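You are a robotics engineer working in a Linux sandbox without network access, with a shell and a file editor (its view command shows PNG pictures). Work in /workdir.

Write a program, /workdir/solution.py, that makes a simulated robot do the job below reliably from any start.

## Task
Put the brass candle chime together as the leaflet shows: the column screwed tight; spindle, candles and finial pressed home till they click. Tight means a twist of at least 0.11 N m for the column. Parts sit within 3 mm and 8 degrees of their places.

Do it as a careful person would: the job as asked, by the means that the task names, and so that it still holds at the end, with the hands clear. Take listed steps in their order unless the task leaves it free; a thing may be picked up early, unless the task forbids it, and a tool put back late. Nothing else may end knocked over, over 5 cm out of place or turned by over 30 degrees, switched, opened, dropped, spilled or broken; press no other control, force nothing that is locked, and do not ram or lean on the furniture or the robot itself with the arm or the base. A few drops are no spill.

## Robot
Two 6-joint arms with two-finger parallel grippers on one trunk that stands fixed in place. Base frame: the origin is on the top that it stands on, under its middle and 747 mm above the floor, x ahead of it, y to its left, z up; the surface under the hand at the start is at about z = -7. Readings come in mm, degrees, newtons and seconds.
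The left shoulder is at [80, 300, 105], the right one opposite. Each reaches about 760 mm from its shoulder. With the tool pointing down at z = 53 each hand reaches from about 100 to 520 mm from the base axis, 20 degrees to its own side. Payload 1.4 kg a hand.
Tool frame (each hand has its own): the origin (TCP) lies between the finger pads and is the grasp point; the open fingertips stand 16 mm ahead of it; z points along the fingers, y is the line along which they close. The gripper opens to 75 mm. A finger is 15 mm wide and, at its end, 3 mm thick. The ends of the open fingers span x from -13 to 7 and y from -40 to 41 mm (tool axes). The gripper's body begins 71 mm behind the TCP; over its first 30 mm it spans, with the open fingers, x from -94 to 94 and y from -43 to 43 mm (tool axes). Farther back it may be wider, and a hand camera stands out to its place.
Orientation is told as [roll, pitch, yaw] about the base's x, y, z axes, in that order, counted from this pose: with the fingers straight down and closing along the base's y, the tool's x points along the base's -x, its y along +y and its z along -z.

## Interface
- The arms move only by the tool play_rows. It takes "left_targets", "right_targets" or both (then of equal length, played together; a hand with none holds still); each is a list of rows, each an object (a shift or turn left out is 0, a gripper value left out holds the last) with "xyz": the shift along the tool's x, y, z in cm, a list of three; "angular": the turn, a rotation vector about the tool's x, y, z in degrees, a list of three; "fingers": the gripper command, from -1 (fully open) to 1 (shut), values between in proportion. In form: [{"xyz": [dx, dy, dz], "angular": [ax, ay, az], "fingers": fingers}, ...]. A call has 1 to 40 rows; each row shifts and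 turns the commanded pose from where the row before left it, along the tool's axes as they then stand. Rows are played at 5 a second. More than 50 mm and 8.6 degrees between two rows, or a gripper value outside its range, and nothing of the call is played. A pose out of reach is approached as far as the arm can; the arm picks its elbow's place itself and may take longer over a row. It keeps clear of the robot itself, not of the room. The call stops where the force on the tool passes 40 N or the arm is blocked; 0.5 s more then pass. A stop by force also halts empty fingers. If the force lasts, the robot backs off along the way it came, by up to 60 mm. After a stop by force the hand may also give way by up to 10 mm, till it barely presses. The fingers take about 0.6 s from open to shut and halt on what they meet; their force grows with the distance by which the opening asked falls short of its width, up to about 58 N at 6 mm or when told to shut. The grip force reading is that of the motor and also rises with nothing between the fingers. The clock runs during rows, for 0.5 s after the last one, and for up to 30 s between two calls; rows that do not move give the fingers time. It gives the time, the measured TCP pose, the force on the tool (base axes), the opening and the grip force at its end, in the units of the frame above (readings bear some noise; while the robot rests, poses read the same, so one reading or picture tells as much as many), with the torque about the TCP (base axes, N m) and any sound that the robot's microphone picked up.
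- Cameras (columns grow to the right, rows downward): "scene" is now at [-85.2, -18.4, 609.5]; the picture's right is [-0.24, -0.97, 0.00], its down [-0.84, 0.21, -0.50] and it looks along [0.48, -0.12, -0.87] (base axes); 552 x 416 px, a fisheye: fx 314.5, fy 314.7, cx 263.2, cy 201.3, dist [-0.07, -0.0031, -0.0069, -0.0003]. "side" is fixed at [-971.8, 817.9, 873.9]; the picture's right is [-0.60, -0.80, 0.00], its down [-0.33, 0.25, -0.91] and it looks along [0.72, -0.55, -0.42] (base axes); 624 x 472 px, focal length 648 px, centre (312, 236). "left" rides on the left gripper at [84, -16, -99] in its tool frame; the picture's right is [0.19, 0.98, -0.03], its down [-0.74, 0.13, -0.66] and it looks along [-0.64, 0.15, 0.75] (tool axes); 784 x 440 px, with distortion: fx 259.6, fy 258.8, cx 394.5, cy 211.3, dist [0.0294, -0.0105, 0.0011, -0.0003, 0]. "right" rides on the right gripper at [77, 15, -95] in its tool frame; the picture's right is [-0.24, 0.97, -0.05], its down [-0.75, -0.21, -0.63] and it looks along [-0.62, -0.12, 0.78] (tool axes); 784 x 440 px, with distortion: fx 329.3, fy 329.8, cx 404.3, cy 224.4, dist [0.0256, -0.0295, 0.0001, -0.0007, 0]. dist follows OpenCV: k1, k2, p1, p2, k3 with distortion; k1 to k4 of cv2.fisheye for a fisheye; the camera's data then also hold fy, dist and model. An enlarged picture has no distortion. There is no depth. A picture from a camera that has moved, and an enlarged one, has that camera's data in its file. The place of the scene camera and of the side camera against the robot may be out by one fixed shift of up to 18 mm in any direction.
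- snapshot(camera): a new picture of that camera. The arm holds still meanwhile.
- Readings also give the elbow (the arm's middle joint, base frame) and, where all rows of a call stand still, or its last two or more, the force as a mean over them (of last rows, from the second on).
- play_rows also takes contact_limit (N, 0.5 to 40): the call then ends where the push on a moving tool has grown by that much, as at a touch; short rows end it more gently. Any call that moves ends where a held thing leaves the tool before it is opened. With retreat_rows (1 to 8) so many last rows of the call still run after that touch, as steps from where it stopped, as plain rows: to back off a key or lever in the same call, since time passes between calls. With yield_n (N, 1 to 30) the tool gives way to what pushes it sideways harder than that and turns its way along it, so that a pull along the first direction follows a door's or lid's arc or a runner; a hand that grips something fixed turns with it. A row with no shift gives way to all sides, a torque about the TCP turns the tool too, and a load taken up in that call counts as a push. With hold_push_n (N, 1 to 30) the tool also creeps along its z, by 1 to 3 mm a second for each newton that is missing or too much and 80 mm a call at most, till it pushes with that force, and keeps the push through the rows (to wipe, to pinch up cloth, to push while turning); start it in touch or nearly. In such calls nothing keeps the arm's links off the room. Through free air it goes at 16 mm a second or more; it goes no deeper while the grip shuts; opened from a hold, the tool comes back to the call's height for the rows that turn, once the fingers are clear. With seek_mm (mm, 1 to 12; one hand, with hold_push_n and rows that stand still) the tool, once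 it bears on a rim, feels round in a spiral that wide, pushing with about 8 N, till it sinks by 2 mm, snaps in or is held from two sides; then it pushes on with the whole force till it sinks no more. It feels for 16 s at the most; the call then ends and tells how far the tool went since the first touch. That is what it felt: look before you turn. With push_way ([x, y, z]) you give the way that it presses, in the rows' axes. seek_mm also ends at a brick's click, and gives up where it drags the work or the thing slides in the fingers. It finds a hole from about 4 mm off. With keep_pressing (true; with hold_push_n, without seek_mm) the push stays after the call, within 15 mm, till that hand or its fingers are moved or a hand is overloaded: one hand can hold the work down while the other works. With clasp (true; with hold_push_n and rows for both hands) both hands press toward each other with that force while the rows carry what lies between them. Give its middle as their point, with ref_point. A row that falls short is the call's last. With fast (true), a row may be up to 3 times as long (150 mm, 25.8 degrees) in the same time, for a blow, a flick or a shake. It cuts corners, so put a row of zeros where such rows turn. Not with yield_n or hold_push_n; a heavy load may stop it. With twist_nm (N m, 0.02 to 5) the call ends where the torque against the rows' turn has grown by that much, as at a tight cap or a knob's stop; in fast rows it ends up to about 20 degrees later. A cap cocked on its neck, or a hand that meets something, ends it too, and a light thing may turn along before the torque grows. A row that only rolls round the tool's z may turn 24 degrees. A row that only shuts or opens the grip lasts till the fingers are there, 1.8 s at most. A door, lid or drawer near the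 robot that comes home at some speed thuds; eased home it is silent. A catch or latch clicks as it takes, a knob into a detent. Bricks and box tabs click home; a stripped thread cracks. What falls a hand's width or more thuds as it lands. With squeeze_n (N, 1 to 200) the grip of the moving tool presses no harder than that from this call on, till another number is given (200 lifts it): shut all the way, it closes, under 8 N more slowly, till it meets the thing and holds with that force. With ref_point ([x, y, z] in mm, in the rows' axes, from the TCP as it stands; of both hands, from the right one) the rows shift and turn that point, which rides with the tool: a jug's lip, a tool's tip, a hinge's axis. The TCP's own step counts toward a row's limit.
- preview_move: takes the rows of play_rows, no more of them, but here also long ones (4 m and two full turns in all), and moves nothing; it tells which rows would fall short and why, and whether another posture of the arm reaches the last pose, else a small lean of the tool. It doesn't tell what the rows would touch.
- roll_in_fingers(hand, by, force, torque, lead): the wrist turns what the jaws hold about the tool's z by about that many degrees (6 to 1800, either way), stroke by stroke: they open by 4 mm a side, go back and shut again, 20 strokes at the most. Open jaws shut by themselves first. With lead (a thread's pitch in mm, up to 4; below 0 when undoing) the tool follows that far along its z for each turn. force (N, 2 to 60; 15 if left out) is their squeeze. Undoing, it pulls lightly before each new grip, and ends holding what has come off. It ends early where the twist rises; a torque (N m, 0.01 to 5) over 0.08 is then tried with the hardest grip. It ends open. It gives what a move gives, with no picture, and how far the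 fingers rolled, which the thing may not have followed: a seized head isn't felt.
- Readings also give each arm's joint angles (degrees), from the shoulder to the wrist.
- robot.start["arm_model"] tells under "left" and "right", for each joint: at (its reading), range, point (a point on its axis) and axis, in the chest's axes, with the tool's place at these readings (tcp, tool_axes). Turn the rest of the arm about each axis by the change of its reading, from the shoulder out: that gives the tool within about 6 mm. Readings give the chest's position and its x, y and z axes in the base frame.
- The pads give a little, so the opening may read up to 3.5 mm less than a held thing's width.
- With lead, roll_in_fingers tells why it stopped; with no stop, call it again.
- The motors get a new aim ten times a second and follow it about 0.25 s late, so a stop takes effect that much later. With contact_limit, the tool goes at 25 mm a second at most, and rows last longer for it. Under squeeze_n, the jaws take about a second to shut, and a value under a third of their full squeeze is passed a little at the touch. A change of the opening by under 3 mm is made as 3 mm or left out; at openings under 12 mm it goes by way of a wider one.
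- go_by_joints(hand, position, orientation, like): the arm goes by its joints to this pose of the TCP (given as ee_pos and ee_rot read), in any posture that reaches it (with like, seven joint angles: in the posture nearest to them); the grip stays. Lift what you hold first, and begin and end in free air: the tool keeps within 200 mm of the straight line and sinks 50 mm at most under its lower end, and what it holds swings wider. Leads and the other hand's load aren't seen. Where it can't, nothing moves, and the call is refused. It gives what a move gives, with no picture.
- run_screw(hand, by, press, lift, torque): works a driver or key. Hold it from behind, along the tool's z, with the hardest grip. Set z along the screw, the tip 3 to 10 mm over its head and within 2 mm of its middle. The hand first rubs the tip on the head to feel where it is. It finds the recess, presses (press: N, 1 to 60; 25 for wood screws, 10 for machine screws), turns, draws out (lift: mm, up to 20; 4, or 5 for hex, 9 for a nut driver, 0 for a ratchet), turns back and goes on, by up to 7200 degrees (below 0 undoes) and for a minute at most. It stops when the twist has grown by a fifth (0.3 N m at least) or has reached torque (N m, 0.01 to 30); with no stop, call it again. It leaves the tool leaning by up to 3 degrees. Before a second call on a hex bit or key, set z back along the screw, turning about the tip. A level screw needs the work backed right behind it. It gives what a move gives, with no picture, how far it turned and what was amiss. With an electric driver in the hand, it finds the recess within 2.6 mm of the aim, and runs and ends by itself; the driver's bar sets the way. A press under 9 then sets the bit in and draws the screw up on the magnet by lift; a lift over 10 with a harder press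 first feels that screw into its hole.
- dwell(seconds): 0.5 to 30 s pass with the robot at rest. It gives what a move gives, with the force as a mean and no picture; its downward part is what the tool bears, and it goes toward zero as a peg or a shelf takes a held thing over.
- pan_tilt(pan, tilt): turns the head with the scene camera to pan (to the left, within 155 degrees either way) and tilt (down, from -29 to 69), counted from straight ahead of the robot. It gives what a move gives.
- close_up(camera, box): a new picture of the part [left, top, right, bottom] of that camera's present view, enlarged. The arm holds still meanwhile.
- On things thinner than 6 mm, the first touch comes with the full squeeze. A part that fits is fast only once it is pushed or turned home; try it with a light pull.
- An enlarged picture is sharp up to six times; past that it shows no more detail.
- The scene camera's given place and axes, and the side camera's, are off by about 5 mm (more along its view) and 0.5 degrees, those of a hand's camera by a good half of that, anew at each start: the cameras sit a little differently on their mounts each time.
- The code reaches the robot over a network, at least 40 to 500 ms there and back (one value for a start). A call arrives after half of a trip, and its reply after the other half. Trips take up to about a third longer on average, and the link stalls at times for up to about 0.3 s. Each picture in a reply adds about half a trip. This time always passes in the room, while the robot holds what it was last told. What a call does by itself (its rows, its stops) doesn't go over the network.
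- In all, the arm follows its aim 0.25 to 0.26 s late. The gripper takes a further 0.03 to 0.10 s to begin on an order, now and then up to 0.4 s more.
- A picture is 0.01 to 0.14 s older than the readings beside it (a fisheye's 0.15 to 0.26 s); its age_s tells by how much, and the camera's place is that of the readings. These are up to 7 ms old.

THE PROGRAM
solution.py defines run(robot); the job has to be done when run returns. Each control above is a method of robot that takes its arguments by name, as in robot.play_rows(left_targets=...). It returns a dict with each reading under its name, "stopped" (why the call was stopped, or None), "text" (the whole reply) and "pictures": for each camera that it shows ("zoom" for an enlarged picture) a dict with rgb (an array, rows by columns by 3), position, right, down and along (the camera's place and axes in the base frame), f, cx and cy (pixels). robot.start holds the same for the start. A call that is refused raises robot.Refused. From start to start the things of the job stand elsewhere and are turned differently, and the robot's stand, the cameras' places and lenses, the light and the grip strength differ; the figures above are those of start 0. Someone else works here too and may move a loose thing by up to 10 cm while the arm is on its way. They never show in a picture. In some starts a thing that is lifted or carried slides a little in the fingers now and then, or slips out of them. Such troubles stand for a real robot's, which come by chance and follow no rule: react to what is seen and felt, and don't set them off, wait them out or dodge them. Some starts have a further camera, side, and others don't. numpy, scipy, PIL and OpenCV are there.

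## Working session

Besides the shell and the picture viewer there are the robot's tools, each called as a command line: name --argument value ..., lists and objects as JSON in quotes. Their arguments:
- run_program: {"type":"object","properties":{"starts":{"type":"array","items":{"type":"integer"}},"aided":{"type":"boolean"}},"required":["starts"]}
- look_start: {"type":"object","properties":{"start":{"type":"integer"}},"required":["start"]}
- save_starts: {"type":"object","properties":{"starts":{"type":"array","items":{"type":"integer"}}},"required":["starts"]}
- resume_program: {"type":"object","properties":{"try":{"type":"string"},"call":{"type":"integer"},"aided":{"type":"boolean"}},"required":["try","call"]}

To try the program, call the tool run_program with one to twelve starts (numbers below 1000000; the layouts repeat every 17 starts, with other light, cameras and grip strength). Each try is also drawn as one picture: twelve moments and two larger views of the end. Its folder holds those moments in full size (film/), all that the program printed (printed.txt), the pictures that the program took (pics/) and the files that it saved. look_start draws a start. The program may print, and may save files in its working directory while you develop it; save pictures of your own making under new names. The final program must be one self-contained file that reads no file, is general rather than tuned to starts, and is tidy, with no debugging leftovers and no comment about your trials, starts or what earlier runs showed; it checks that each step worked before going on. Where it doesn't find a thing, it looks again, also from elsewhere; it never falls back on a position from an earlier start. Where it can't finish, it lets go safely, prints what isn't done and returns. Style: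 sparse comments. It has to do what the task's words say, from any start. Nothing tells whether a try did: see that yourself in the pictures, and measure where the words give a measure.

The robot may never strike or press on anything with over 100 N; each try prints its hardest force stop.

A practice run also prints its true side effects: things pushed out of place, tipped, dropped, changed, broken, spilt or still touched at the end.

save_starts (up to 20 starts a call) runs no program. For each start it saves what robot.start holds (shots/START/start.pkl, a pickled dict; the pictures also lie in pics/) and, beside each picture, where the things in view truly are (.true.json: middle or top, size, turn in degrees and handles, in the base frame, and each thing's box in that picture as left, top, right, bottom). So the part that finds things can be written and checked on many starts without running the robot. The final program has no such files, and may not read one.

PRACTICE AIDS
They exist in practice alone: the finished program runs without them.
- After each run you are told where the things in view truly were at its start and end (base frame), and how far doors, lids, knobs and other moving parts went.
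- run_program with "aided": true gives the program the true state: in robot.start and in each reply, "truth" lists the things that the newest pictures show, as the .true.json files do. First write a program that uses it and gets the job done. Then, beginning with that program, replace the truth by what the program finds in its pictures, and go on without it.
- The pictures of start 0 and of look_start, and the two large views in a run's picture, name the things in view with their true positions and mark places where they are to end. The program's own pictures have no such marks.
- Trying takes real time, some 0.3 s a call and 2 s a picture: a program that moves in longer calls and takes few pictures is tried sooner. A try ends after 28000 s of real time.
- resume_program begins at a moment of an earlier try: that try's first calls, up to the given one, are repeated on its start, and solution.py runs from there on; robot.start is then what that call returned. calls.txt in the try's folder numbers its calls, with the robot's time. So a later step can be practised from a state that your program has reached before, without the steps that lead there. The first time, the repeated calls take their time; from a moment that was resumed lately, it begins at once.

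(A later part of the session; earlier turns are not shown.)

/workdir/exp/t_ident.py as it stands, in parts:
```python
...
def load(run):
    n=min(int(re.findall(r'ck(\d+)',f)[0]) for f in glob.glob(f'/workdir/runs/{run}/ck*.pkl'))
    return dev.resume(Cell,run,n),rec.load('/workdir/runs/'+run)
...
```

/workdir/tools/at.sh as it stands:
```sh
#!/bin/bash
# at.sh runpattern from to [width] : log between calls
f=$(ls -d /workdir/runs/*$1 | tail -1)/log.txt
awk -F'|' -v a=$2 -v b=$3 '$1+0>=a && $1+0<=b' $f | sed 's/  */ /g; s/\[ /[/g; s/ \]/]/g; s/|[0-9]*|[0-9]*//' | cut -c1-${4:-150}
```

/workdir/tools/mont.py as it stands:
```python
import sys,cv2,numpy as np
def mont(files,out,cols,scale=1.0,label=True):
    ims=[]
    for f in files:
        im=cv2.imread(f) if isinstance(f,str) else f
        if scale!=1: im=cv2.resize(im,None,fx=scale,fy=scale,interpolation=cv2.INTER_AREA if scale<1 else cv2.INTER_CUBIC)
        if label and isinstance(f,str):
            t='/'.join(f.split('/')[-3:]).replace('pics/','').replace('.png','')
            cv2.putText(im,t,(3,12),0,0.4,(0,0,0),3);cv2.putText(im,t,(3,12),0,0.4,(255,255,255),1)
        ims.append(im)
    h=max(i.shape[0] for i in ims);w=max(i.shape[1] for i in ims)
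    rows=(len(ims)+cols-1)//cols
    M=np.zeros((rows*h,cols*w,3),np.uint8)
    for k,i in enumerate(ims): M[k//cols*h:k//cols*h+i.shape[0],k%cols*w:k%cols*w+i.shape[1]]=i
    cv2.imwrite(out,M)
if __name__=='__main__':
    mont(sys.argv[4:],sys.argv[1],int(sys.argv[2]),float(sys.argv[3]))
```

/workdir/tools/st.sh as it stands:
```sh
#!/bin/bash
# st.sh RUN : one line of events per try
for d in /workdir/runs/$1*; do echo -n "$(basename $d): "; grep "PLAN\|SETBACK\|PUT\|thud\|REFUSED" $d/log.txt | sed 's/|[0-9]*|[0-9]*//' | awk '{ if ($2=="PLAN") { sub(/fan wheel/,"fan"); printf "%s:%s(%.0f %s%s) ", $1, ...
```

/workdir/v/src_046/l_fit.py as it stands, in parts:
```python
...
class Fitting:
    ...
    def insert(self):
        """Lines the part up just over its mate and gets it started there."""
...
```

run_program --starts '[50,51,52,53,54,55,56,57]' --aided true

```text
start 50: the program ran to its end; ended at 271 s after 187 calls; force stops 0; side effects: none; picture: runs/046_start50/film.png
truly, at the start (base frame, mm): chime base middle [351.0, -75.0, 44.0], turned -160.0 degrees; boat carousel middle [210.0, -314.0, 42.0], turned 15.0 degrees; fan wheel middle [324.0, -432.0, 14.0], turned -38.0 degrees; bell middle [387.0, 155.0, 17.0], turned -117.0 degrees; bell middle [418.0, 68.0, 9.0], turned 153.0 degrees; column middle [136.0, -168.0, 6.0], turned -99.0 degrees; spindle middle [371.0, -294.0, 59.0], turned 23.0 degrees; finial middle [274.0, -201.0, 3.0], turned -138.0 degrees; chime candle middle [213.0, 207.0, 45.0], turned -75.0 degrees; chime candle middle [283.0, 206.0, 45.0], turned 86.0 degrees; chime candle middle [206.0, 138.0, 45.0], turned -97.0 degrees; chime candle middle [293.0, 100.0, 45.0], turned 96.0 degrees; brass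 parts board middle [291.0, -366.0, 6.0], turned -94.0 degrees; candle board middle [282.0, 161.0, 6.0], turned -91.0 degrees; yellow napkin middle [360.0, 556.0, 10.0], its own corners [[248.0, 610.0, -2.0], [277.0, 520.0, -5.0], [408.0, 455.0, -3.0], [396.0, 611.0, -2.0]], 33% lying open; leaflet middle [570.0, -52.0, 127.0], turned -98.0 degrees
truly, at the end (base frame, mm): chime base middle [352.0, -75.0, 44.0], turned -160.0 degrees; boat carousel middle [210.0, -314.0, 42.0], turned 15.0 degrees; fan wheel middle [324.0, -432.0, 14.0], turned -38.0 degrees; bell middle [387.0, 155.0, 17.0], turned -117.0 degrees; bell middle [418.0, 68.0, 9.0], turned 153.0 degrees; column middle [352.0, -75.0, 53.0], turned 64.0 degrees; spindle middle [371.0, -294.0, 59.0], turned 23.0 degrees; finial middle [274.0, -201.0, 3.0], turned -138.0 degrees; chime candle middle [213.0, 207.0, 45.0], turned -75.0 degrees; chime candle middle [283.0, 206.0, 45.0], turned 86.0 degrees; chime candle middle [206.0, 138.0, 45.0], turned -97.0 degrees; chime candle middle [293.0, 100.0, 45.0], turned 96.0 degrees; candle board middle [282.0, 161.0, 6.0], turned -91.0 degrees; orange t-shirt middle [159.0, -747.0, 29.0], its own corners (two of the hem, then the upper outer ends) [[112.0, -749.0, -3.0], [153.0, -758.0, -5.0], [199.0, -822.0, -5.0], [146.0, -643.0, -5.0]], the middle of its top edge [213.0, -736.0, 1.0], 20% lying open; brass parts board middle [291.0, -366.0, 6.0], turned -94.0 degrees; leaflet middle [570.0, -52.0, 127.0], turned -98.0 degrees
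Setback: dropped
Setback: the column was not seen in the left hand
Setback: the column was not seen in the left hand
Setback: the column was not seen in the left hand
Setback: the column was not seen in the left hand
Setback: the column was not seen in the left hand
Setback: the column was not seen in the left hand
Setback: the column was not seen in the left hand
Setback: the column was not seen in the left hand
Setback: the column was not seen in the left hand
Setback: the column was not seen in the left hand
Setback: the column was not seen in the left hand
Setback: the column was not seen in the left hand
Setback: the column was not seen in the left hand
Setback: the column was not seen in the left hand
Setback: the column was not seen in the left hand
Setback: the column was not seen in the left hand
Setback: the column was not seen in the left hand
The hands are not clear.
Not fitted: column, spindle, bell, bell, candle, candle, candle, candle, carousel, fan wheel, finial

start 51: the program ran to its end; ended at 1580 s after 853 calls; force stops 0; side effects: none; picture: runs/046_start51/film.png
truly, at the start (base frame, mm): chime base middle [267.0, -133.0, 43.0], turned 76.0 degrees; boat carousel middle [148.0, -434.0, 33.0], turned -176.0 degrees; fan wheel middle [325.0, -442.0, 13.0], turned -73.0 degrees; bell middle [357.0, 238.0, 8.0], turned 14.0 degrees; bell middle [339.0, 19.0, 16.0], turned -107.0 degrees; column middle [105.0, -534.0, 5.0], turned -136.0 degrees; spindle middle [359.0, -294.0, 58.0], turned -84.0 degrees; finial middle [276.0, -251.0, 9.0], turned 92.0 degrees; chime candle middle [192.0, 123.0, 43.0], turned 101.0 degrees; chime candle middle [249.0, 136.0, 43.0], turned -118.0 degrees; chime candle middle [177.0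, 47.0, 43.0], turned 120.0 degrees; chime candle middle [243.0, 28.0, 43.0], turned -95.0 degrees; brass parts board middle [293.0, -381.0, 5.0], turned -84.0 degrees; leaflet middle [529.0, -116.0, 125.0], turned -84.0 degrees; candle board middle [248.0, 91.0, 5.0], turned -91.0 degrees; yellow napkin middle [251.0, 529.0, 8.0], its own corners [[134.0, 572.0, -3.0], [172.0, 485.0, -7.0], [310.0, 434.0, -4.0], [282.0, 587.0, -3.0]], 33% lying open
truly, at the end (base frame, mm): chime base middle [268.0, -133.0, 43.0], turned 74.0 degrees; boat carousel middle [268.0, -132.0, 108.0], turned -160.0 degrees; fan wheel middle [268.0, -133.0, 160.0], turned -86.0 degrees; bell middle [283.0, -81.0, 79.0], turned -180.0 degrees; bell middle [254.0, -185.0, 79.0], turned -133.0 degrees; column middle [268.0, -133.0, 47.0], turned 152.0 degrees; spindle middle [268.0, -133.0, 129.0], turned 163.0 degrees; finial middle [268.0, -133.0, 192.0], turned 175.0 degrees; chime candle middle [298.0, -187.0, 47.0], turned -49.0 degrees; chime candle middle [214.0, -163.0, 47.0], turned -81.0 degrees; chime candle middle [322.0, -102.0, 47.0], turned 125.0 degrees; chime candle middle [237.0, -79.0, 47.0], turned -139.0 degrees; orange t-shirt middle [184.0, -787.0, 28.0], its own corners (two of the hem, then the upper outer ends) [[139.0, -794.0, -4.0], [180.0, -800.0, -6.0], [232.0, -858.0, -6.0], [161.0, -686.0, -6.0]], the middle of its top edge [237.0, -771.0, -1.0], 20% lying open; yellow napkin middle [251.0, 529.0, 8.0], its own corners [[134.0, 572.0, -3.0], [172.0, 485.0, -7.0], [310.0, 434.0, -4.0], [282.0, 587.0, -3.0]], 33% lying open; brass parts board middle [293.0, -381.0, 5.0], turned -84.0 degrees
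Setback: the right arm stopped in row 7 (right hand): the held thing left the tool; the commanded pose is now the measured one
Setback: the left arm stopped in row 10 (left hand): the held thing left the tool; the commanded pose is now the measured one
Setback: dropped
Setback: dropped
Setback: dropped
The chime is put together.

start 52: the program ran to its end; ended at 1877 s after 1021 calls; force stops 0; side effects: none; picture: runs/046_start52/film.png
truly, at the start (base frame, mm): chime base middle [361.0, -18.0, 46.0], turned -86.0 degrees; boat carousel middle [267.0, -390.0, 41.0], turned -135.0 degrees; fan wheel middle [432.0, -341.0, 16.0], turned 146.0 degrees; bell middle [426.0, 124.0, 11.0], turned -119.0 degrees; bell middle [201.0, 75.0, 11.0], turned -108.0 degrees; column middle [398.0, -125.0, 8.0], turned 120.0 degrees; spindle middle [445.0, -197.0, 61.0], turned -78.0 degrees; finial middle [216.0, -188.0, 5.0], turned -85.0 degrees; chime candle middle [195.0, 251.0, 46.0], turned 95.0 degrees; chime candle middle [288.0, 236.0, 46.0], turned 76.0 degrees; chime candle middle [212.0, 151.0, 46.0], turned 57.0 degrees; chime candle middle [282.0, 146.0, 46.0], turned 57.0 degrees; brass parts board middle [388.0, -291.0, 8.0], turned -78.0 degrees; candle board middle [285.0, 191.0, 8.0], turned -94.0 degrees; leaflet middle [593.0, 34.0, 128.0], turned -78.0 degrees; yellow napkin middle [187.0, 595.0, 11.0], its own corners [[64.0, 616.0, 0.0], [117.0, 538.0, -4.0], [261.0, 511.0, -2.0], [207.0, 658.0, 0.0]], 33% lying open
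truly, at the end (base frame, mm): chime base middle [358.0, -15.0, 46.0], turned -88.0 degrees; boat carousel middle [357.0, -15.0, 111.0], turned -149.0 degrees; fan wheel middle [358.0, -16.0, 163.0], turned -149.0 degrees; bell middle [360.0, -69.0, 82.0], turned -49.0 degrees; bell middle [356.0, 38.0, 82.0], turned 77.0 degrees; column middle [358.0, -15.0, 50.0], turned 35.0 degrees; spindle middle [358.0, -15.0, 132.0], turned -78.0 degrees; finial middle [358.0, -15.0, 195.0], turned -82.0 degrees; chime candle middle [312.0, 27.0, 50.0], turned -81.0 degrees; chime candle middle [400.0, 30.0, 50.0], turned -79.0 degrees; chime candle middle [403.0, -58.0, 50.0], turned -11.0 degrees; chime candle middle [315.0, -61.0, 50.0], turned -40.0 degrees; yellow napkin middle [187.0, 595.0, 11.0], its own corners [[64.0, 616.0, 0.0], [117.0, 538.0, -4.0], [261.0, 511.0, -2.0], [207.0, 658.0, 0.0]], 33% lying open; orange t-shirt middle [353.0, -713.0, 31.0], its own corners (two of the hem, then the upper outer ends) [[310.0, -727.0, -2.0], [351.0, -726.0, -3.0], [413.0, -774.0, -3.0], [312.0, -617.0, -3.0]], the middle of its top edge [402.0, -688.0, 2.0], 20% lying open
Setback: dropped
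Setback: dropped
Setback: dropped
Setback: the candle was not seen at its place
Setback: the base is not where it was
Setback: the candle is not where it was
Setback: dropped
The chime is put together.

start 53: the program ran to its end; ended at 1797 s after 822 calls; force stops 0; side effects: none; picture: runs/046_start53/film.png
truly, at the start (base frame, mm): chime base middle [313.0, -23.0, 42.0], turned 82.0 degrees; boat carousel middle [232.0, -382.0, 40.0], turned 168.0 degrees; fan wheel middle [341.0, -381.0, 12.0], turned -70.0 degrees; bell middle [132.0, 189.0, 7.0], turned -130.0 degrees; bell middle [410.0, 352.0, 7.0], turned -18.0 degrees; column middle [385.0, -132.0, 4.0], turned 1.0 degrees; spindle middle [386.0, -241.0, 57.0], turned -95.0 degrees; finial middle [354.0, -220.0, 9.0], turned -170.0 degrees; chime candle middle [228.0, 205.0, 42.0], turned 101.0 degrees; chime candle middle [297.0, 237.0, 42.0], turned -116.0 degrees; chime candle middle [238.0, 139.0, 42.0], turned 1.0 degrees; chime candle middle [308.0, 148.0, 42.0], turned 31.0 degrees; brass parts board middle [304.0, -314.0, 4.0], turned -95.0 degrees; candle board middle [302.0, 193.0, 4.0], turned -83.0 degrees; leaflet middle [557.0, -7.0, 125.0], turned -89.0 degrees; yellow napkin middle [274.0, 610.0, 8.0], its own corners [[158.0, 653.0, -4.0], [195.0, 567.0, -8.0], [333.0, 515.0, -5.0], [305.0, 669.0, -4.0]], 33% lying open
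truly, at the end (base frame, mm): chime base middle [313.0, -22.0, 42.0], turned 81.0 degrees; boat carousel middle [313.0, -22.0, 107.0], turned 143.0 degrees; fan wheel middle [312.0, -22.0, 159.0], turned 18.0 degrees; bell middle [305.0, -76.0, 78.0], turned -179.0 degrees; bell middle [321.0, 31.0, 78.0], turned 142.0 degrees; column middle [313.0, -22.0, 47.0], turned -59.0 degrees; spindle middle [313.0, -22.0, 128.0], turned -54.0 degrees; finial middle [313.0, -22.0, 191.0], turned -56.0 degrees; chime candle middle [276.0, 28.0, 47.0], turned 170.0 degrees; chime candle middle [349.0, -73.0, 47.0], turned 157.0 degrees; chime candle middle [263.0, -59.0, 47.0], turned -129.0 degrees; chime candle middle [363.0, 14.0, 47.0], turned 121.0 degrees; orange t-shirt middle [206.0, -706.0, 27.0], its own corners (two of the hem, then the upper outer ends) [[161.0, -713.0, -5.0], [202.0, -718.0, -7.0], [254.0, -776.0, -7.0], [183.0, -604.0, -7.0]], the middle of its top edge [259.0, -690.0, -1.0], 20% lying open; yellow napkin middle [274.0, 610.0, 8.0], its own corners [[158.0, 653.0, -4.0], [195.0, 567.0, -8.0], [333.0, 515.0, -5.0], [305.0, 669.0, -4.0]], 33% lying open; brass parts board middle [304.0, -314.0, 4.0], turned -95.0 degrees
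Setback: dropped
Setback: dropped
Setback: dropped
The chime is put together.

start 54: the program ran to its end; ended at 2184 s after 953 calls; force stops 0; side effects: none; picture: runs/046_start54/film.png
truly, at the start (base frame, mm): chime base middle [372.0, -75.0, 43.0], turned 165.0 degrees; boat carousel middle [156.0, -402.0, 41.0], turned 162.0 degrees; fan wheel middle [297.0, -419.0, 13.0], turned 76.0 degrees; bell middle [258.0, 237.0, 16.0], turned 44.0 degrees; bell middle [234.0, 51.0, 8.0], turned -56.0 degrees; column middle [152.0, -236.0, 6.0], turned -133.0 degrees; spindle middle [368.0, -294.0, 58.0], turned -113.0 degrees; finial middle [155.0, -130.0, 2.0], turned -166.0 degrees; chime candle middle [292.0, 231.0, 43.0], turned 150.0 degrees; chime candle middle [362.0, 234.0, 43.0], turned 157.0 degrees; chime candle middle [297.0, 141.0, 43.0], turned -48.0 degrees; chime candle middle [367.0, 144.0, 43.0], turned -58.0 degrees; candle board middle [364.0, 189.0, 5.0], turned -87.0 degrees; brass parts board middle [268.0, -338.0, 5.0], turned -113.0 degrees; leaflet middle [589.0, -124.0, 125.0], turned -98.0 degrees; yellow napkin middle [437.0, 573.0, 8.0], its own corners [[331.0, 638.0, -3.0], [351.0, 546.0, -7.0], [476.0, 468.0, -5.0], [479.0, 624.0, -3.0]], 33% lying open
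truly, at the end (base frame, mm): chime base middle [372.0, -77.0, 43.0], turned 164.0 degrees; boat carousel middle [372.0, -78.0, 108.0], turned -63.0 degrees; fan wheel middle [373.0, -77.0, 160.0], turned -19.0 degrees; bell middle [424.0, -93.0, 79.0], turned 106.0 degrees; bell middle [320.0, -62.0, 79.0], turned -73.0 degrees; column middle [372.0, -77.0, 47.0], turned -176.0 degrees; finial middle [372.0, -77.0, 192.0], turned 159.0 degrees; chime candle middle [318.0, -107.0, 47.0], turned 127.0 degrees; chime candle middle [427.0, -48.0, 47.0], turned 119.0 degrees; chime candle middle [402.0, -132.0, 47.0], turned -4.0 degrees; chime candle middle [342.0, -23.0, 47.0], turned 177.0 degrees; orange t-shirt middle [110.0, -704.0, 28.0], its own corners (two of the hem, then the upper outer ends) [[64.0, -701.0, -5.0], [103.0, -715.0, -6.0], [143.0, -782.0, -6.0], [107.0, -600.0, -6.0]], the middle of its top edge [165.0, -699.0, -1.0], 20% lying open; yellow napkin middle [437.0, 573.0, 8.0], its own corners [[331.0, 638.0, -3.0], [351.0, 546.0, -7.0], [476.0, 468.0, -5.0], [479.0, 624.0, -3.0]], 33% lying open; brass parts board middle [268.0, -338.0, 5.0], turned -113.0 degrees
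Setback: dropped
Setback: dropped
Setback: the candle is not where it was
Setback: dropped
The chime is put together.

start 55: the program ran to its end; ended at 1689 s after 912 calls; force stops 0; side effects: none; picture: runs/046_start55/film.png
truly, at the start (base frame, mm): chime base middle [274.0, -140.0, 46.0], turned -100.0 degrees; boat carousel middle [73.0, -450.0, 36.0], turned -76.0 degrees; fan wheel middle [276.0, -460.0, 16.0], turned -170.0 degrees; bell middle [272.0, 176.0, 11.0], turned -17.0 degrees; bell middle [384.0, -16.0, 19.0], turned 172.0 degrees; column middle [263.0, -310.0, 16.0], turned 8.0 degrees; spindle middle [355.0, -344.0, 61.0], turned -109.0 degrees; finial middle [179.0, -339.0, 14.0], turned 67.0 degrees; chime candle middle [286.0, 103.0, 47.0], turned -40.0 degrees; chime candle middle [365.0, 65.0, 47.0], turned -87.0 degrees; chime candle middle [267.0, -11.0, 47.0], turned -73.0 degrees; chime candle middle [331.0, -1.0, 47.0], turned -67.0 degrees; leaflet middle [555.0, -246.0, 129.0], turned -103.0 degrees; yellow napkin middle [449.0, 455.0, 12.0], its own corners [[348.0, 528.0, 0.0], [361.0, 435.0, -3.0], [478.0, 347.0, -1.0], [494.0, 502.0, 1.0]], 33% lying open; brass parts board middle [258.0, -395.0, 8.0], turned -109.0 degrees; candle board middle [342.0, 42.0, 8.0], turned -104.0 degrees
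truly, at the end (base frame, mm): chime base middle [274.0, -139.0, 46.0], turned -100.0 degrees; boat carousel middle [273.0, -139.0, 112.0], turned -33.0 degrees; fan wheel middle [273.0, -139.0, 164.0], turned -78.0 degrees; bell middle [283.0, -86.0, 82.0], turned 43.0 degrees; bell middle [264.0, -192.0, 82.0], turned 161.0 degrees; column middle [274.0, -139.0, 51.0], turned 155.0 degrees; spindle middle [274.0, -139.0, 133.0], turned -83.0 degrees; finial middle [274.0, -139.0, 196.0], turned 12.0 degrees; chime candle middle [223.0, -174.0, 51.0], turned -64.0 degrees; chime candle middle [238.0, -88.0, 51.0], turned 35.0 degrees; chime candle middle [310.0, -190.0, 51.0], turned 74.0 degrees; chime candle middle [325.0, -103.0, 51.0], turned -63.0 degrees; orange t-shirt middle [18.0, -791.0, 31.0], its own corners (two of the hem, then the upper outer ends) [[-28.0, -785.0, -1.0], [10.0, -801.0, -3.0], [44.0, -872.0, -3.0], [23.0, -687.0, -3.0]], the middle of its top edge [73.0, -790.0, 3.0], 20% lying open; brass parts board middle [258.0, -395.0, 8.0], turned -109.0 degrees; yellow napkin middle [449.0, 455.0, 12.0], its own corners [[348.0, 528.0, 0.0], [361.0, 435.0, -3.0], [478.0, 347.0, -1.0], [494.0, 502.0, 1.0]], 33% lying open
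Setback: dropped
Setback: the fingers missed the bell
Setback: dropped
Setback: dropped
Setback: the finial is not where it was
The chime is put together.

start 56: the program crashed; ended at 2056 s after 948 calls; force stops 0; side effects: none; picture: runs/046_start56/film.png
truly, at the start (base frame, mm): chime base middle [348.0, -27.0, 48.0], turned 144.0 degrees; boat carousel middle [159.0, -386.0, 41.0], turned 29.0 degrees; fan wheel middle [343.0, -382.0, 18.0], turned 66.0 degrees; bell middle [204.0, 231.0, 13.0], turned -142.0 degrees; bell middle [527.0, 304.0, 13.0], turned -2.0 degrees; column middle [229.0, -158.0, 11.0], turned 95.0 degrees; spindle middle [366.0, -241.0, 63.0], turned -94.0 degrees; finial middle [134.0, -257.0, 8.0], turned 168.0 degrees; chime candle middle [297.0, 233.0, 49.0], turned -37.0 degrees; chime candle middle [377.0, 207.0, 49.0], turned 27.0 degrees; chime candle middle [296.0, 103.0, 49.0], turned 49.0 degrees; chime candle middle [367.0, 117.0, 49.0], turned 29.0 degrees; brass parts board middle [286.0, -316.0, 10.0], turned -94.0 degrees; candle board middle [372.0, 162.0, 10.0], turned -96.0 degrees; leaflet middle [581.0, -70.0, 131.0], turned -99.0 degrees; yellow napkin middle [389.0, 595.0, 14.0], its own corners [[280.0, 653.0, 2.0], [305.0, 563.0, -1.0], [434.0, 493.0, 1.0], [428.0, 649.0, 3.0]], 33% lying open
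truly, at the end (base frame, mm): chime base middle [351.0, -22.0, 48.0], turned 142.0 degrees; boat carousel middle [159.0, -386.0, 41.0], turned 29.0 degrees; fan wheel middle [343.0, -382.0, 18.0], turned 66.0 degrees; bell middle [309.0, 11.0, 84.0], turned 36.0 degrees; bell middle [394.0, -55.0, 84.0], turned -12.0 degrees; column middle [351.0, -22.0, 53.0], turned -15.0 degrees; spindle middle [351.0, -22.0, 135.0], turned -82.0 degrees; finial middle [134.0, -257.0, 8.0], turned 168.0 degrees; chime candle middle [290.0, -30.0, 53.0], turned -172.0 degrees; chime candle middle [359.0, -84.0, 53.0], turned 1.0 degrees; chime candle middle [433.0, 57.0, 4.0], turned -95.0 degrees; chime candle middle [413.0, -14.0, 53.0], turned 45.0 degrees; orange t-shirt middle [142.0, -699.0, 33.0], its own corners (two of the hem, then the upper outer ends) [[96.0, -700.0, 1.0], [136.0, -711.0, -1.0], [180.0, -776.0, -1.0], [133.0, -596.0, -1.0]], the middle of its top edge [197.0, -691.0, 5.0], 20% lying open; yellow napkin middle [389.0, 595.0, 14.0], its own corners [[280.0, 653.0, 2.0], [305.0, 563.0, -1.0], [434.0, 493.0, 1.0], [428.0, 649.0, 3.0]], 33% lying open; brass parts board middle [286.0, -316.0, 10.0], turned -94.0 degrees
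Setback: the base is not where it was
Setback: dropped
Setback: dropped
Setback: dropped
Setback: there is too little room round the candle
Setback: the left arm stopped in row 9 (left hand): the held thing left the tool; the commanded pose is now the measured one
Setback: the candle cannot be got at
Setback: the candle cannot be got at
Traceback (most recent call last):
  File "/workdir/src/m_main.py", line 135, in attempt
    step(cell)
    ~~~~^^^^^^
  File "/workdir/src/m_main.py", line 96, in advance
    return draw_out(cell, body)
  File "/workdir/src/k_work.py", line 144, in draw_out
    raise Setback(f'the {body.kind.name} cannot be got at')
f_arm.Setback: the candle cannot be got at

During handling of the above exception, another exception occurred:

Traceback (most recent call last):
  File "solution.py", line 6, in run
    m_main.run(dev.Tap(robot))
    ~~~~~~~~~~^^^^^^^^^^^^^^^^
  File "/workdir/src/m_main.py", line 166, in run
    work(cell)
    ~~~~^^^^^^
  File "/workdir/src/m_main.py", line 153, in work
    tries, fine = tries + 1, attempt(cell, advance) if fine else attempt(cell, recover, advance)
                                                                 ~~~~~~~^^^^^^^^^^^^^^^^^^^^^^^^
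  File "/workdir/src/m_main.py", line 138, in attempt
    dev.setback(setback)  # DEV
    ~~~~~~~~~~~^^^^^^^^^
  File "/workdir/src/dev.py", line 105, in setback
    if S['lost']>S.get('most',99): raise SystemError('dev: given up')
                                   ^^^^^^^^^^^^^^^^^^^^^^^^^^^^^^^^^^
SystemError: dev: given up

start 57: the program crashed; ended at 847 s after 437 calls; force stops 0; side effects: chimes spindle on the floor; picture: runs/046_start57/film.png
truly, at the start (base frame, mm): chime base middle [343.0, 39.0, 41.0], turned -85.0 degrees; boat carousel middle [168.0, -93.0, 31.0], turned 157.0 degrees; fan wheel middle [420.0, -307.0, 11.0], turned 98.0 degrees; bell middle [214.0, 386.0, 6.0], turned -151.0 degrees; bell middle [381.0, 146.0, 12.0], turned 27.0 degrees; column middle [455.0, -86.0, 3.0], turned -140.0 degrees; spindle middle [423.0, -184.0, 56.0], turned -77.0 degrees; finial middle [289.0, -294.0, 8.0], turned 101.0 degrees; chime candle middle [248.0, 278.0, 42.0], turned -94.0 degrees; chime candle middle [311.0, 263.0, 42.0], turned 35.0 degrees; chime candle middle [256.0, 188.0, 42.0], turned 143.0 degrees; chime candle middle [311.0, 183.0, 42.0], turned -148.0 degrees; brass parts board middle [368.0, -279.0, 3.0], turned -77.0 degrees; candle board middle [322.0, 240.0, 3.0], turned -85.0 degrees; leaflet middle [564.0, 81.0, 124.0], turned -84.0 degrees; yellow napkin middle [281.0, 656.0, 7.0], its own corners [[163.0, 693.0, -5.0], [204.0, 608.0, -8.0], [344.0, 563.0, -6.0], [309.0, 715.0, -5.0]], 33% lying open
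truly, at the end (base frame, mm): chime base middle [344.0, 39.0, 41.0], turned -86.0 degrees; boat carousel middle [168.0, -93.0, 31.0], turned 157.0 degrees; fan wheel middle [423.0, -343.0, 11.0], turned 92.0 degrees; bell middle [214.0, 386.0, 6.0], turned -151.0 degrees; bell middle [381.0, 146.0, 12.0], turned 27.0 degrees; column middle [344.0, 39.0, 46.0], turned -94.0 degrees; spindle middle [224.0, -909.0, -743.0], turned 14.0 degrees; finial middle [294.0, -317.0, 8.0], turned 95.0 degrees; chime candle middle [248.0, 278.0, 42.0], turned -94.0 degrees; chime candle middle [311.0, 263.0, 42.0], turned 35.0 degrees; chime candle middle [256.0, 188.0, 42.0], turned 143.0 degrees; chime candle middle [311.0, 183.0, 42.0], turned -148.0 degrees; yellow napkin middle [281.0, 656.0, 7.0], its own corners [[163.0, 693.0, -5.0], [204.0, 608.0, -8.0], [344.0, 563.0, -6.0], [309.0, 715.0, -5.0]], 33% lying open; candle board middle [322.0, 240.0, 3.0], turned -85.0 degrees; brass parts board middle [374.0, -311.0, 3.0], turned -83.0 degrees; leaflet middle [564.0, 81.0, 124.0], turned -84.0 degrees
Setback: the spindle was not seen in the right hand
Setback: the right arm stopped in row 1 (right hand): the held thing left the tool; the commanded pose is now the measured one
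Setback: not found: spindle
Setback: the spindle cannot be got at
Traceback (most recent call last):
  File "/workdir/src/m_main.py", line 135, in attempt
    step(cell)
    ~~~~^^^^^^
  File "/workdir/src/m_main.py", line 96, in advance
    return draw_out(cell, body)
  File "/workdir/src/k_work.py", line 144, in draw_out
    raise Setback(f'the {body.kind.name} cannot be got at')
f_arm.Setback: the spindle cannot be got at

During handling of the above exception, another exception occurred:

Traceback (most recent call last):
  File "solution.py", line 6, in run
    m_main.run(dev.Tap(robot))
    ~~~~~~~~~~^^^^^^^^^^^^^^^^
  File "/workdir/src/m_main.py", line 166, in run
    work(cell)
    ~~~~^^^^^^
  File "/workdir/src/m_main.py", line 153, in work
    tries, fine = tries + 1, attempt(cell, advance) if fine else attempt(cell, recover, advance)
                                                                 ~~~~~~~^^^^^^^^^^^^^^^^^^^^^^^^
  File "/workdir/src/m_main.py", line 138, in attempt
    dev.setback(setback)  # DEV
    ~~~~~~~~~~~^^^^^^^^^
  File "/workdir/src/dev.py", line 105, in setback
    if S['lost']>S.get('most',99): raise SystemError('dev: given up')
                                   ^^^^^^^^^^^^^^^^^^^^^^^^^^^^^^^^^^
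SystemError: dev: given up
```

```bash
cd /workdir; bash tools/st.sh 046 | sed 's/[0-9]*:\(can\|bel\|spi\)([0-9] [lr]-*[0-9]*) //g' | cut -c1-560; grep -n "PLAN spindle" runs/046_start57/log.txt
```

```text
046_start50: 58:col(3 l-46) [82  dropped] [91  column was not seen in left hand] [98  column was not seen in left hand] [105  column was not seen in left hand] [112  column was not seen in left hand] [119  column was not seen in left hand] [126  column was not seen in left hand] [133  column was not seen in left hand] [140  column was not seen in left hand] [147  column was not seen in left hand] [154  column was not seen in left hand] [161  column was not seen in left hand] [168  column was not seen in left hand] [175  column was not seen in left hand] 
046_start51: 60:col(6 r-54) [80  right arm stopped in row 7 (right hand): held thing left] 104:col(20 l100) 120:PUT-column [124  left arm stopped in row 10 (left hand): held thing left] 132:col(5 l-46) [407  dropped] 686:car(2 r24) 709:THUD [709  dropped] 750:fan(1 r24) 794:fin(13 r36) [817  dropped] 853|2054|184
046_start52: 59:col(6 r-46) [281  dropped] [351  dropped] [463  dropped] [510  candle was not seen at its place] [564  base is not where it was] 690:PUT-drag [694  candle is not where it was] 701:can(11 r-54) 748:car(2 r36) 791:fan(2 r36) 845:fin(7 l-46) [871  dropped] 972:fin(9 l-46) 1021|2440|171
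046_start53: 59:col(5 r-46) 569:car(2 r24) [594  dropped] 634:fan(1 r24) [659  dropped] 674:fan(6 l46) 721:fin(9 r-54) 746:THUD [746  dropped] 762:fin(12 l-54) 822|2211|139
046_start54: 63:col(10 r62) [86  dropped] 100:col(5 l-46) [476  dropped] 658:can(27 r-90) 672:PUT-candle [693  candle is not where it was] 698:can(11 l-46) 762:car(12 r36) 812:fan(1 r36) [836  dropped] 852:fan(2 l46) 898:fin(8 l-46) 953|2671|168
046_start55: 61:col(7 r62) [307  dropped] [335  fingers missed bell] 658:car(3 r24) [683  dropped] 724:fan(1 r24) 776:fin(26 r-112) 789:PUT-finial 806:fin(8 r-54) 831:THUD [831  dropped] 848:PUT-drag [860  finial is not where it was] 868:fin(16 r-62) 912|2208|206
046_start56: 60:col(8 r-46) [100  base is not where it was] [274  dropped] 332:spi(31 l100) 348:PUT-spindle [450  dropped] 514:bel(19 l-82) 529:PUT-bell 547:bel(14 l-72) 560:PUT-bell [648  dropped] 815:PUT-drag 883:PUT-drag [889  there is too little room round candle] 896:PUT-drag [913  left arm stopped in row 9 (left hand): held thing left ] [934  candle cannot be got at] [948  candle cannot be got at] 948|2659|457
046_start57: 59:col(12 r-62) 73:PUT-column 89:col(4 r-46) [283  spindle was not seen in right hand] 285:THUD [285  right arm stopped in row 1 (right hand): held thing lef] [367  not found: spindle] [437  spindle cannot be got at] 437|985|121
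167:269|628|45 PLAN spindle 5.04 right -24 14 16 1.54 off [-1.8 -0.1 -0.1] tilt 0/0
```

```bash
cd /workdir && bash tools/at.sh 046_start57 269 292 190 | head -50; sed -n '270,287p' runs/046_start57/calls.txt | cut -c1-200
```

```text
269 sight #154 s/bell:0.50(197,1.00) [0.1 0.1 -0.5] [0.7 0.7 0.8] 0.00
269 CHECKPOINT next spindle
269 PLAN spindle 5.04 right -24 14 16 1.54 off [-1.8 -0.1 -0.1] tilt 0/0
273 sight #156 r/spin:0.83(172,1.00) [1. 0. -0.2] [1.8 2. 1.9] 0.00
274 sight #157 r/parto:0.89(151,0.52) [-1.2 0.2 -0.9] [0.8 0.7 0.9] 0.00
274 sight #158 r/fan e:0.99(155,0.25) [-1.3 0. 0.7] [1.1 0.9 1.3] 0.00
275 settle [0.95 1.07 -1.74] [-0.03 -0.66 0.55 -0.18 -0.04 -0.27]
276 sight #159 r/spin:0.86(173,1.00) [0.4 -1.5 -0.1] [1.1 1.4 1.1] 0.00
279 sight #160 r/spin:0.83(174,1.00) [0.2 -1.2 0.2] [1. 1.5 1.1] 0.00
279 grasp miss [0.93 0.79 0.47]
280 closed 12.20 14 [0. 0.2 1.9]
282 sight #161 r/spin:0.47(142,0.81) [-2.4 2.7 -0.2] [2. 2.7 2.5] 0.00
282 sight #162 r/spin:0.49(140,0.80) [-2.4 3.2 -2.1] [2. 2.7 2.5] 0.00
283 sight #163 r/spin:0.42(150,0.99) [2.2 -10.4 -15.5] [6.1 8.7 7.4] 0.14
283 sight #164 r/spin:0.31(47,0.89) [1.9 -9.3 -28.1] [6.1 8.7 7.4] 0.50
283 SETBACK the spindle was not seen in the right hand
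285 >> play_rows stopped in row 1 (right hand): the held thing left the tool; the commanded pose is now the measured one [heard: thud, thud, thud stopped in row 1 (right hand): the held thin
285 SETBACK the right arm stopped in row 1 (right hand): the held thing left the tool; the commanded pose is now the measured one
291 sight #167 s/parto:0.09(240,0.92) [0.3 0.7 -0.7] [0.7 0.7 0.7] 0.00
292 sight #168 s/parto:0.09(246,0.95) [-1.4 -1.5 -0.] [0.7 0.7 0.7] 0.12
292 sight #169 s/parto:0.08(249,0.96) [0.1 -1.2 1.] [0.7 0.7 0.7] 0.00
292 sight #170 s/parto:0.51(259,1.00) [2.4 -5.9 1.7] [0.7 0.7 0.7] 1.00
292 sight #172 s/fan e:0.04(260,1.00) [0.9 -0.1 1.2] [0.7 0.7 0.7] 0.00
270 528.4 s play_rows
271 537.4 s play_rows
272 539.6 s play_rows
273 539.9 s close_up
274 540.4 s close_up
275 544.4 s play_rows
276 544.8 s close_up
277 546.8 s play_rows
278 548.0 s play_rows
279 548.2 s close_up
280 550.0 s play_rows
281 552.2 s play_rows
282 552.5 s close_up
283 553.0 s close_up
284 562.2 s play_rows
285 563.0 s play_rows
286 564.0 s go_by_joints
287 565.4 s play_rows
```

```bash
cd /workdir && D=runs/046_start57/dbg; python3 tools/mont.py v/m.jpg 4 0.9 $D/0156.jpg $D/0160.jpg $D/0162.jpg $D/0163.jpg; cat > tools/rd.py <<'E'
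"""rd.py RUN from to side : readings"""
import sys; sys.path.insert(0,'/workdir/tools'); import rec,numpy as np
L=rec.load('/workdir/runs/'+sys.argv[1],False); s=sys.argv[4]
for n,name,k,r in L:
    if int(sys.argv[2])<=n<=int(sys.argv[3]) and s+'_ee_pos' in r: print(n,name[:4],len(k.get(s+'_targets',())),r[s+'_ee_pos'],r[s+'_ee_rot'],'F',r[s+'_contact_force'],'M',r[s+'_moment'],r[s+'_grip_width'],r.get('heard') or '')
E
python3 tools/rd.py 046_start57 277 287 right
```

```text
277 play 5 [416.1, -188.6, 38.9] [-2.4, 23.9, 116.4] F [-0.6, 0.2, 0.5] M [0.0, 0.03, 0.02] 30.0 
278 play 2 [416.7, -189.6, 35.0] [-2.2, 23.8, 116.9] F [-0.6, 0.1, 0.4] M [-0.01, 0.04, -0.02] 30.0 
280 play 2 [417.2, -190.0, 34.6] [-2.3, 23.9, 116.8] F [0.0, 0.2, 1.9] M [-0.01, 0.01, 0.0] 12.2 
281 play 7 [418.0, -190.9, 61.7] [-1.7, 23.9, 117.2] F [0.3, -0.4, -0.5] M [0.02, -0.04, -0.02] 3.5 
284 play 40 [148.9, -620.9, 240.1] [0.0, -28.2, -79.9] F [-0.9, -0.2, -0.4] M [-0.01, -0.01, 0.03] 4.3 
285 play 3 [145.3, -621.9, 241.9] [0.5, -28.4, -81.0] F [0.2, 0.5, -2.0] M [-0.07, 0.0, -0.01] 0.0 thud, thud, thud
286 go_b 0 [145.4, -621.9, 241.9] [0.4, -28.4, -81.0] F [0.2, -0.2, 0.7] M [0.04, -0.01, 0.02] 0.0 
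287 play 2 [145.6, -621.9, 241.9] [0.4, -28.4, -80.9] F [0.6, 0.5, 0.8] M [-0.02, -0.02, -0.01] 15.9 
```

View /workdir/v/m.jpg

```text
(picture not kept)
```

```bash
cd /workdir && bash tools/at.sh 046_start56 815 948 170 | grep -v "settle\|sight.*\(parto\|candb\|base\|bell\|colu\|spin\)" | grep -v "pushed\|measured" | awk 'NR<14 || NR>36' | head -60; ls runs/046_start56/film | head -20
```

```text
815 CHECKPOINT next candle
815 PUT drag candle left [33.33 49.89 12.]
818 sight #685 l/cand:0.94(155,1.00) [-1.2 -0.9 -0.5] [2.2 2. 2.] 0.00
821 sight #688 l/cand:0.96(154,1.00) [0.1 0.1 0.4] [1.4 1.3 1.1] 0.00
825 sight #689 l/cand:0.94(156,1.00) [-0. 0.2 -0.2] [1.3 1.4 1.] 0.00
825 grasp miss [-0.21 -0.38 -1.52]
837 CHECKPOINT scene
839 sight #700 l/fan e:0.27(157,0.60) [-0.4 -0.3 1.5] [0.7 0.9 0.7] 0.00
840 sight #701 l/fan e:0.62(157,0.60) [-0.2 -1.4 0.] [0.7 0.9 0.7] 0.00
840 sight #702 l/carol:0.04(56,0.22) [0.1 0.4 -1.6] [0.7 0.8 0.7] 0.00
840 sight #703 l/fini:0.48(178,1.00) [-0.7 1. -1.3] [0.7 0.8 0.7] 0.00
841 sight #704 l/fini:0.77(176,1.00) [0.2 -0.6 -0.2] [0.7 0.8 0.7] 0.00
841 fallen #707 s/cand:0.45(162,1.00)
871 sight #742 r/fini:0.52(179,1.00) [-0.9 -0.9 -0.2] [0.7 0.7 0.8] 0.00
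872 sight #743 r/fini:0.90(180,1.00) [0.1 -0.3 0.1] [0.7 0.7 0.8] 0.00
873 sweep candle [500. 200. 12.96]
875 sight #744 l/leaf:0.97(37,0.26) [-0.2 1. -0.1] [2.3 2.2 3.] 0.00
875 sweep candle [140. 530. 12.96]
878 sweep candle [230. -460. 12.96]
880 sight #747 r/fan e:0.89(258,0.83) [-0.3 0.7 0.7] [0.7 0.8 0.9] 0.00
880 sight #748 r/carol:0.73(260,1.00) [-0. 0.4 -0.6] [0.7 0.7 0.8] 0.00
880 sweep candle [410. -10. 12.96]
882 sight #750 r/leaf:1.00(33,0.23) [0.6 -0.5 -0.4] [0.8 0.9 1.2] 0.00
882 candidate candle 0.69 [368.98 19.59 10.73]
883 identify #753 r/cand:0.97(98,0.60) 0.76 0.83 0.98 off [1.4 -4.1 1.3] tilt 88/90
883 CHECKPOINT next candle
883 PUT drag candle left [-11.71 58.85 12.]
888 sight #754 l/cand:0.93(157,1.00) [-0.2 -0.5 -2.2] [2.3 2. 2.6] 0.00
889 SETBACK there is too little room round the candle
895 sight #764 s/fini:0.53(184,1.00) [-0.2 -0. -0.1] [0.7 0.7 0.7] 0.00
896 CHECKPOINT next candle
896 PUT drag candle left [49.89 33.33 12.]
899 sight #766 l/cand:0.92(138,0.90) [-1. -0.1 0.3] [2.3 2. 2.2] 0.00
903 sight #769 l/cand:0.94(91,0.59) [-0.2 0.5 0.7] [1.4 1.4 1.2] 0.00
907 sight #770 l/cand:0.93(72,0.47) [-0.5 -0.4 -0.4] [1.3 1.3 1.1] 0.00
907 grasp miss [0.07 -1.31 -1.06]
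911 sight #771 l/cand:0.92(76,0.49) [-0.1 -0.3 -0.4] [1.1 1.1 0.8] 0.00
911 grasp miss [-0.04 -0.39 -1.02]
922 CHECKPOINT scene
923 sight #780 l/fan e:0.36(160,0.62) [-0.4 0.6 -0.2] [0.8 0.7 0.8] 0.00
924 sight #781 l/fan e:0.79(162,0.62) [-0.5 -1.3 -0.5] [0.8 0.7 0.8] 0.00
924 sight #782 l/carol:0.41(260,1.00) [0.9 -0.2 -1.] [0.7 0.7 0.7] 0.00
925 sight #783 l/carol:0.83(260,1.00) [0.1 -1.5 -0.4] [0.7 0.7 0.7] 0.00
925 sight #784 l/fini:0.33(174,1.00) [0.6 0.1 -0.9] [0.7 0.7 0.7] 0.00
926 sight #785 l/fini:0.77(176,1.00) [0.2 0.4 0.2] [0.7 0.7 0.7] 0.00
926 fallen #788 s/cand:0.95(156,1.00)
926 fallen #789 l/cand:0.86(154,1.00)
926 fallen #790 r/cand:0.43(155,1.00) 0.55 off [2.6 -1.1 0.] tilt 90/90
933 candidate base 0.64 [350.32 -21.73 49.54]
934 identify #798 s/base:0.86(161,0.62) 0.78 0.87 0.60 off [0.3 -0.2 -0.1] tilt 0/0
934 CHECKPOINT next candle
934 SETBACK the candle cannot be got at
939 CHECKPOINT scene
939 sight #804 l/fan e:0.47(247,0.95) [-0.3 -0.2 -0.5] [0.7 0.8 0.8] 0.00
940 sight #805 l/fan e:0.83(246,0.95) [-0.6 0.1 -1.4] [0.9 0.8 0.8] 0.00
940 sight #807 l/fini:0.35(174,1.00) [0.5 0.9 -0.8] [0.7 0.7 0.7] 0.00
941 sight #808 l/fini:0.80(175,1.00) [0.3 0.6 -0.1] [0.7 0.7 0.7] 0.00
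941 fallen #811 s/cand:0.15(142,0.92)
941 fallen #812 l/cand:0.69(68,0.41)
941 fallen #813 r/cand:0.93(58,0.40) 0.44 off [23. -22. 139.9] tilt 84/0
00_0s.png
01_55s.png
02_124s.png
03_181s.png
04_293s.png
05_449s.png
06_709s.png
07_945s.png
08_1176s.png
09_1377s.png
10_1700s.png
11_2056s.png
```

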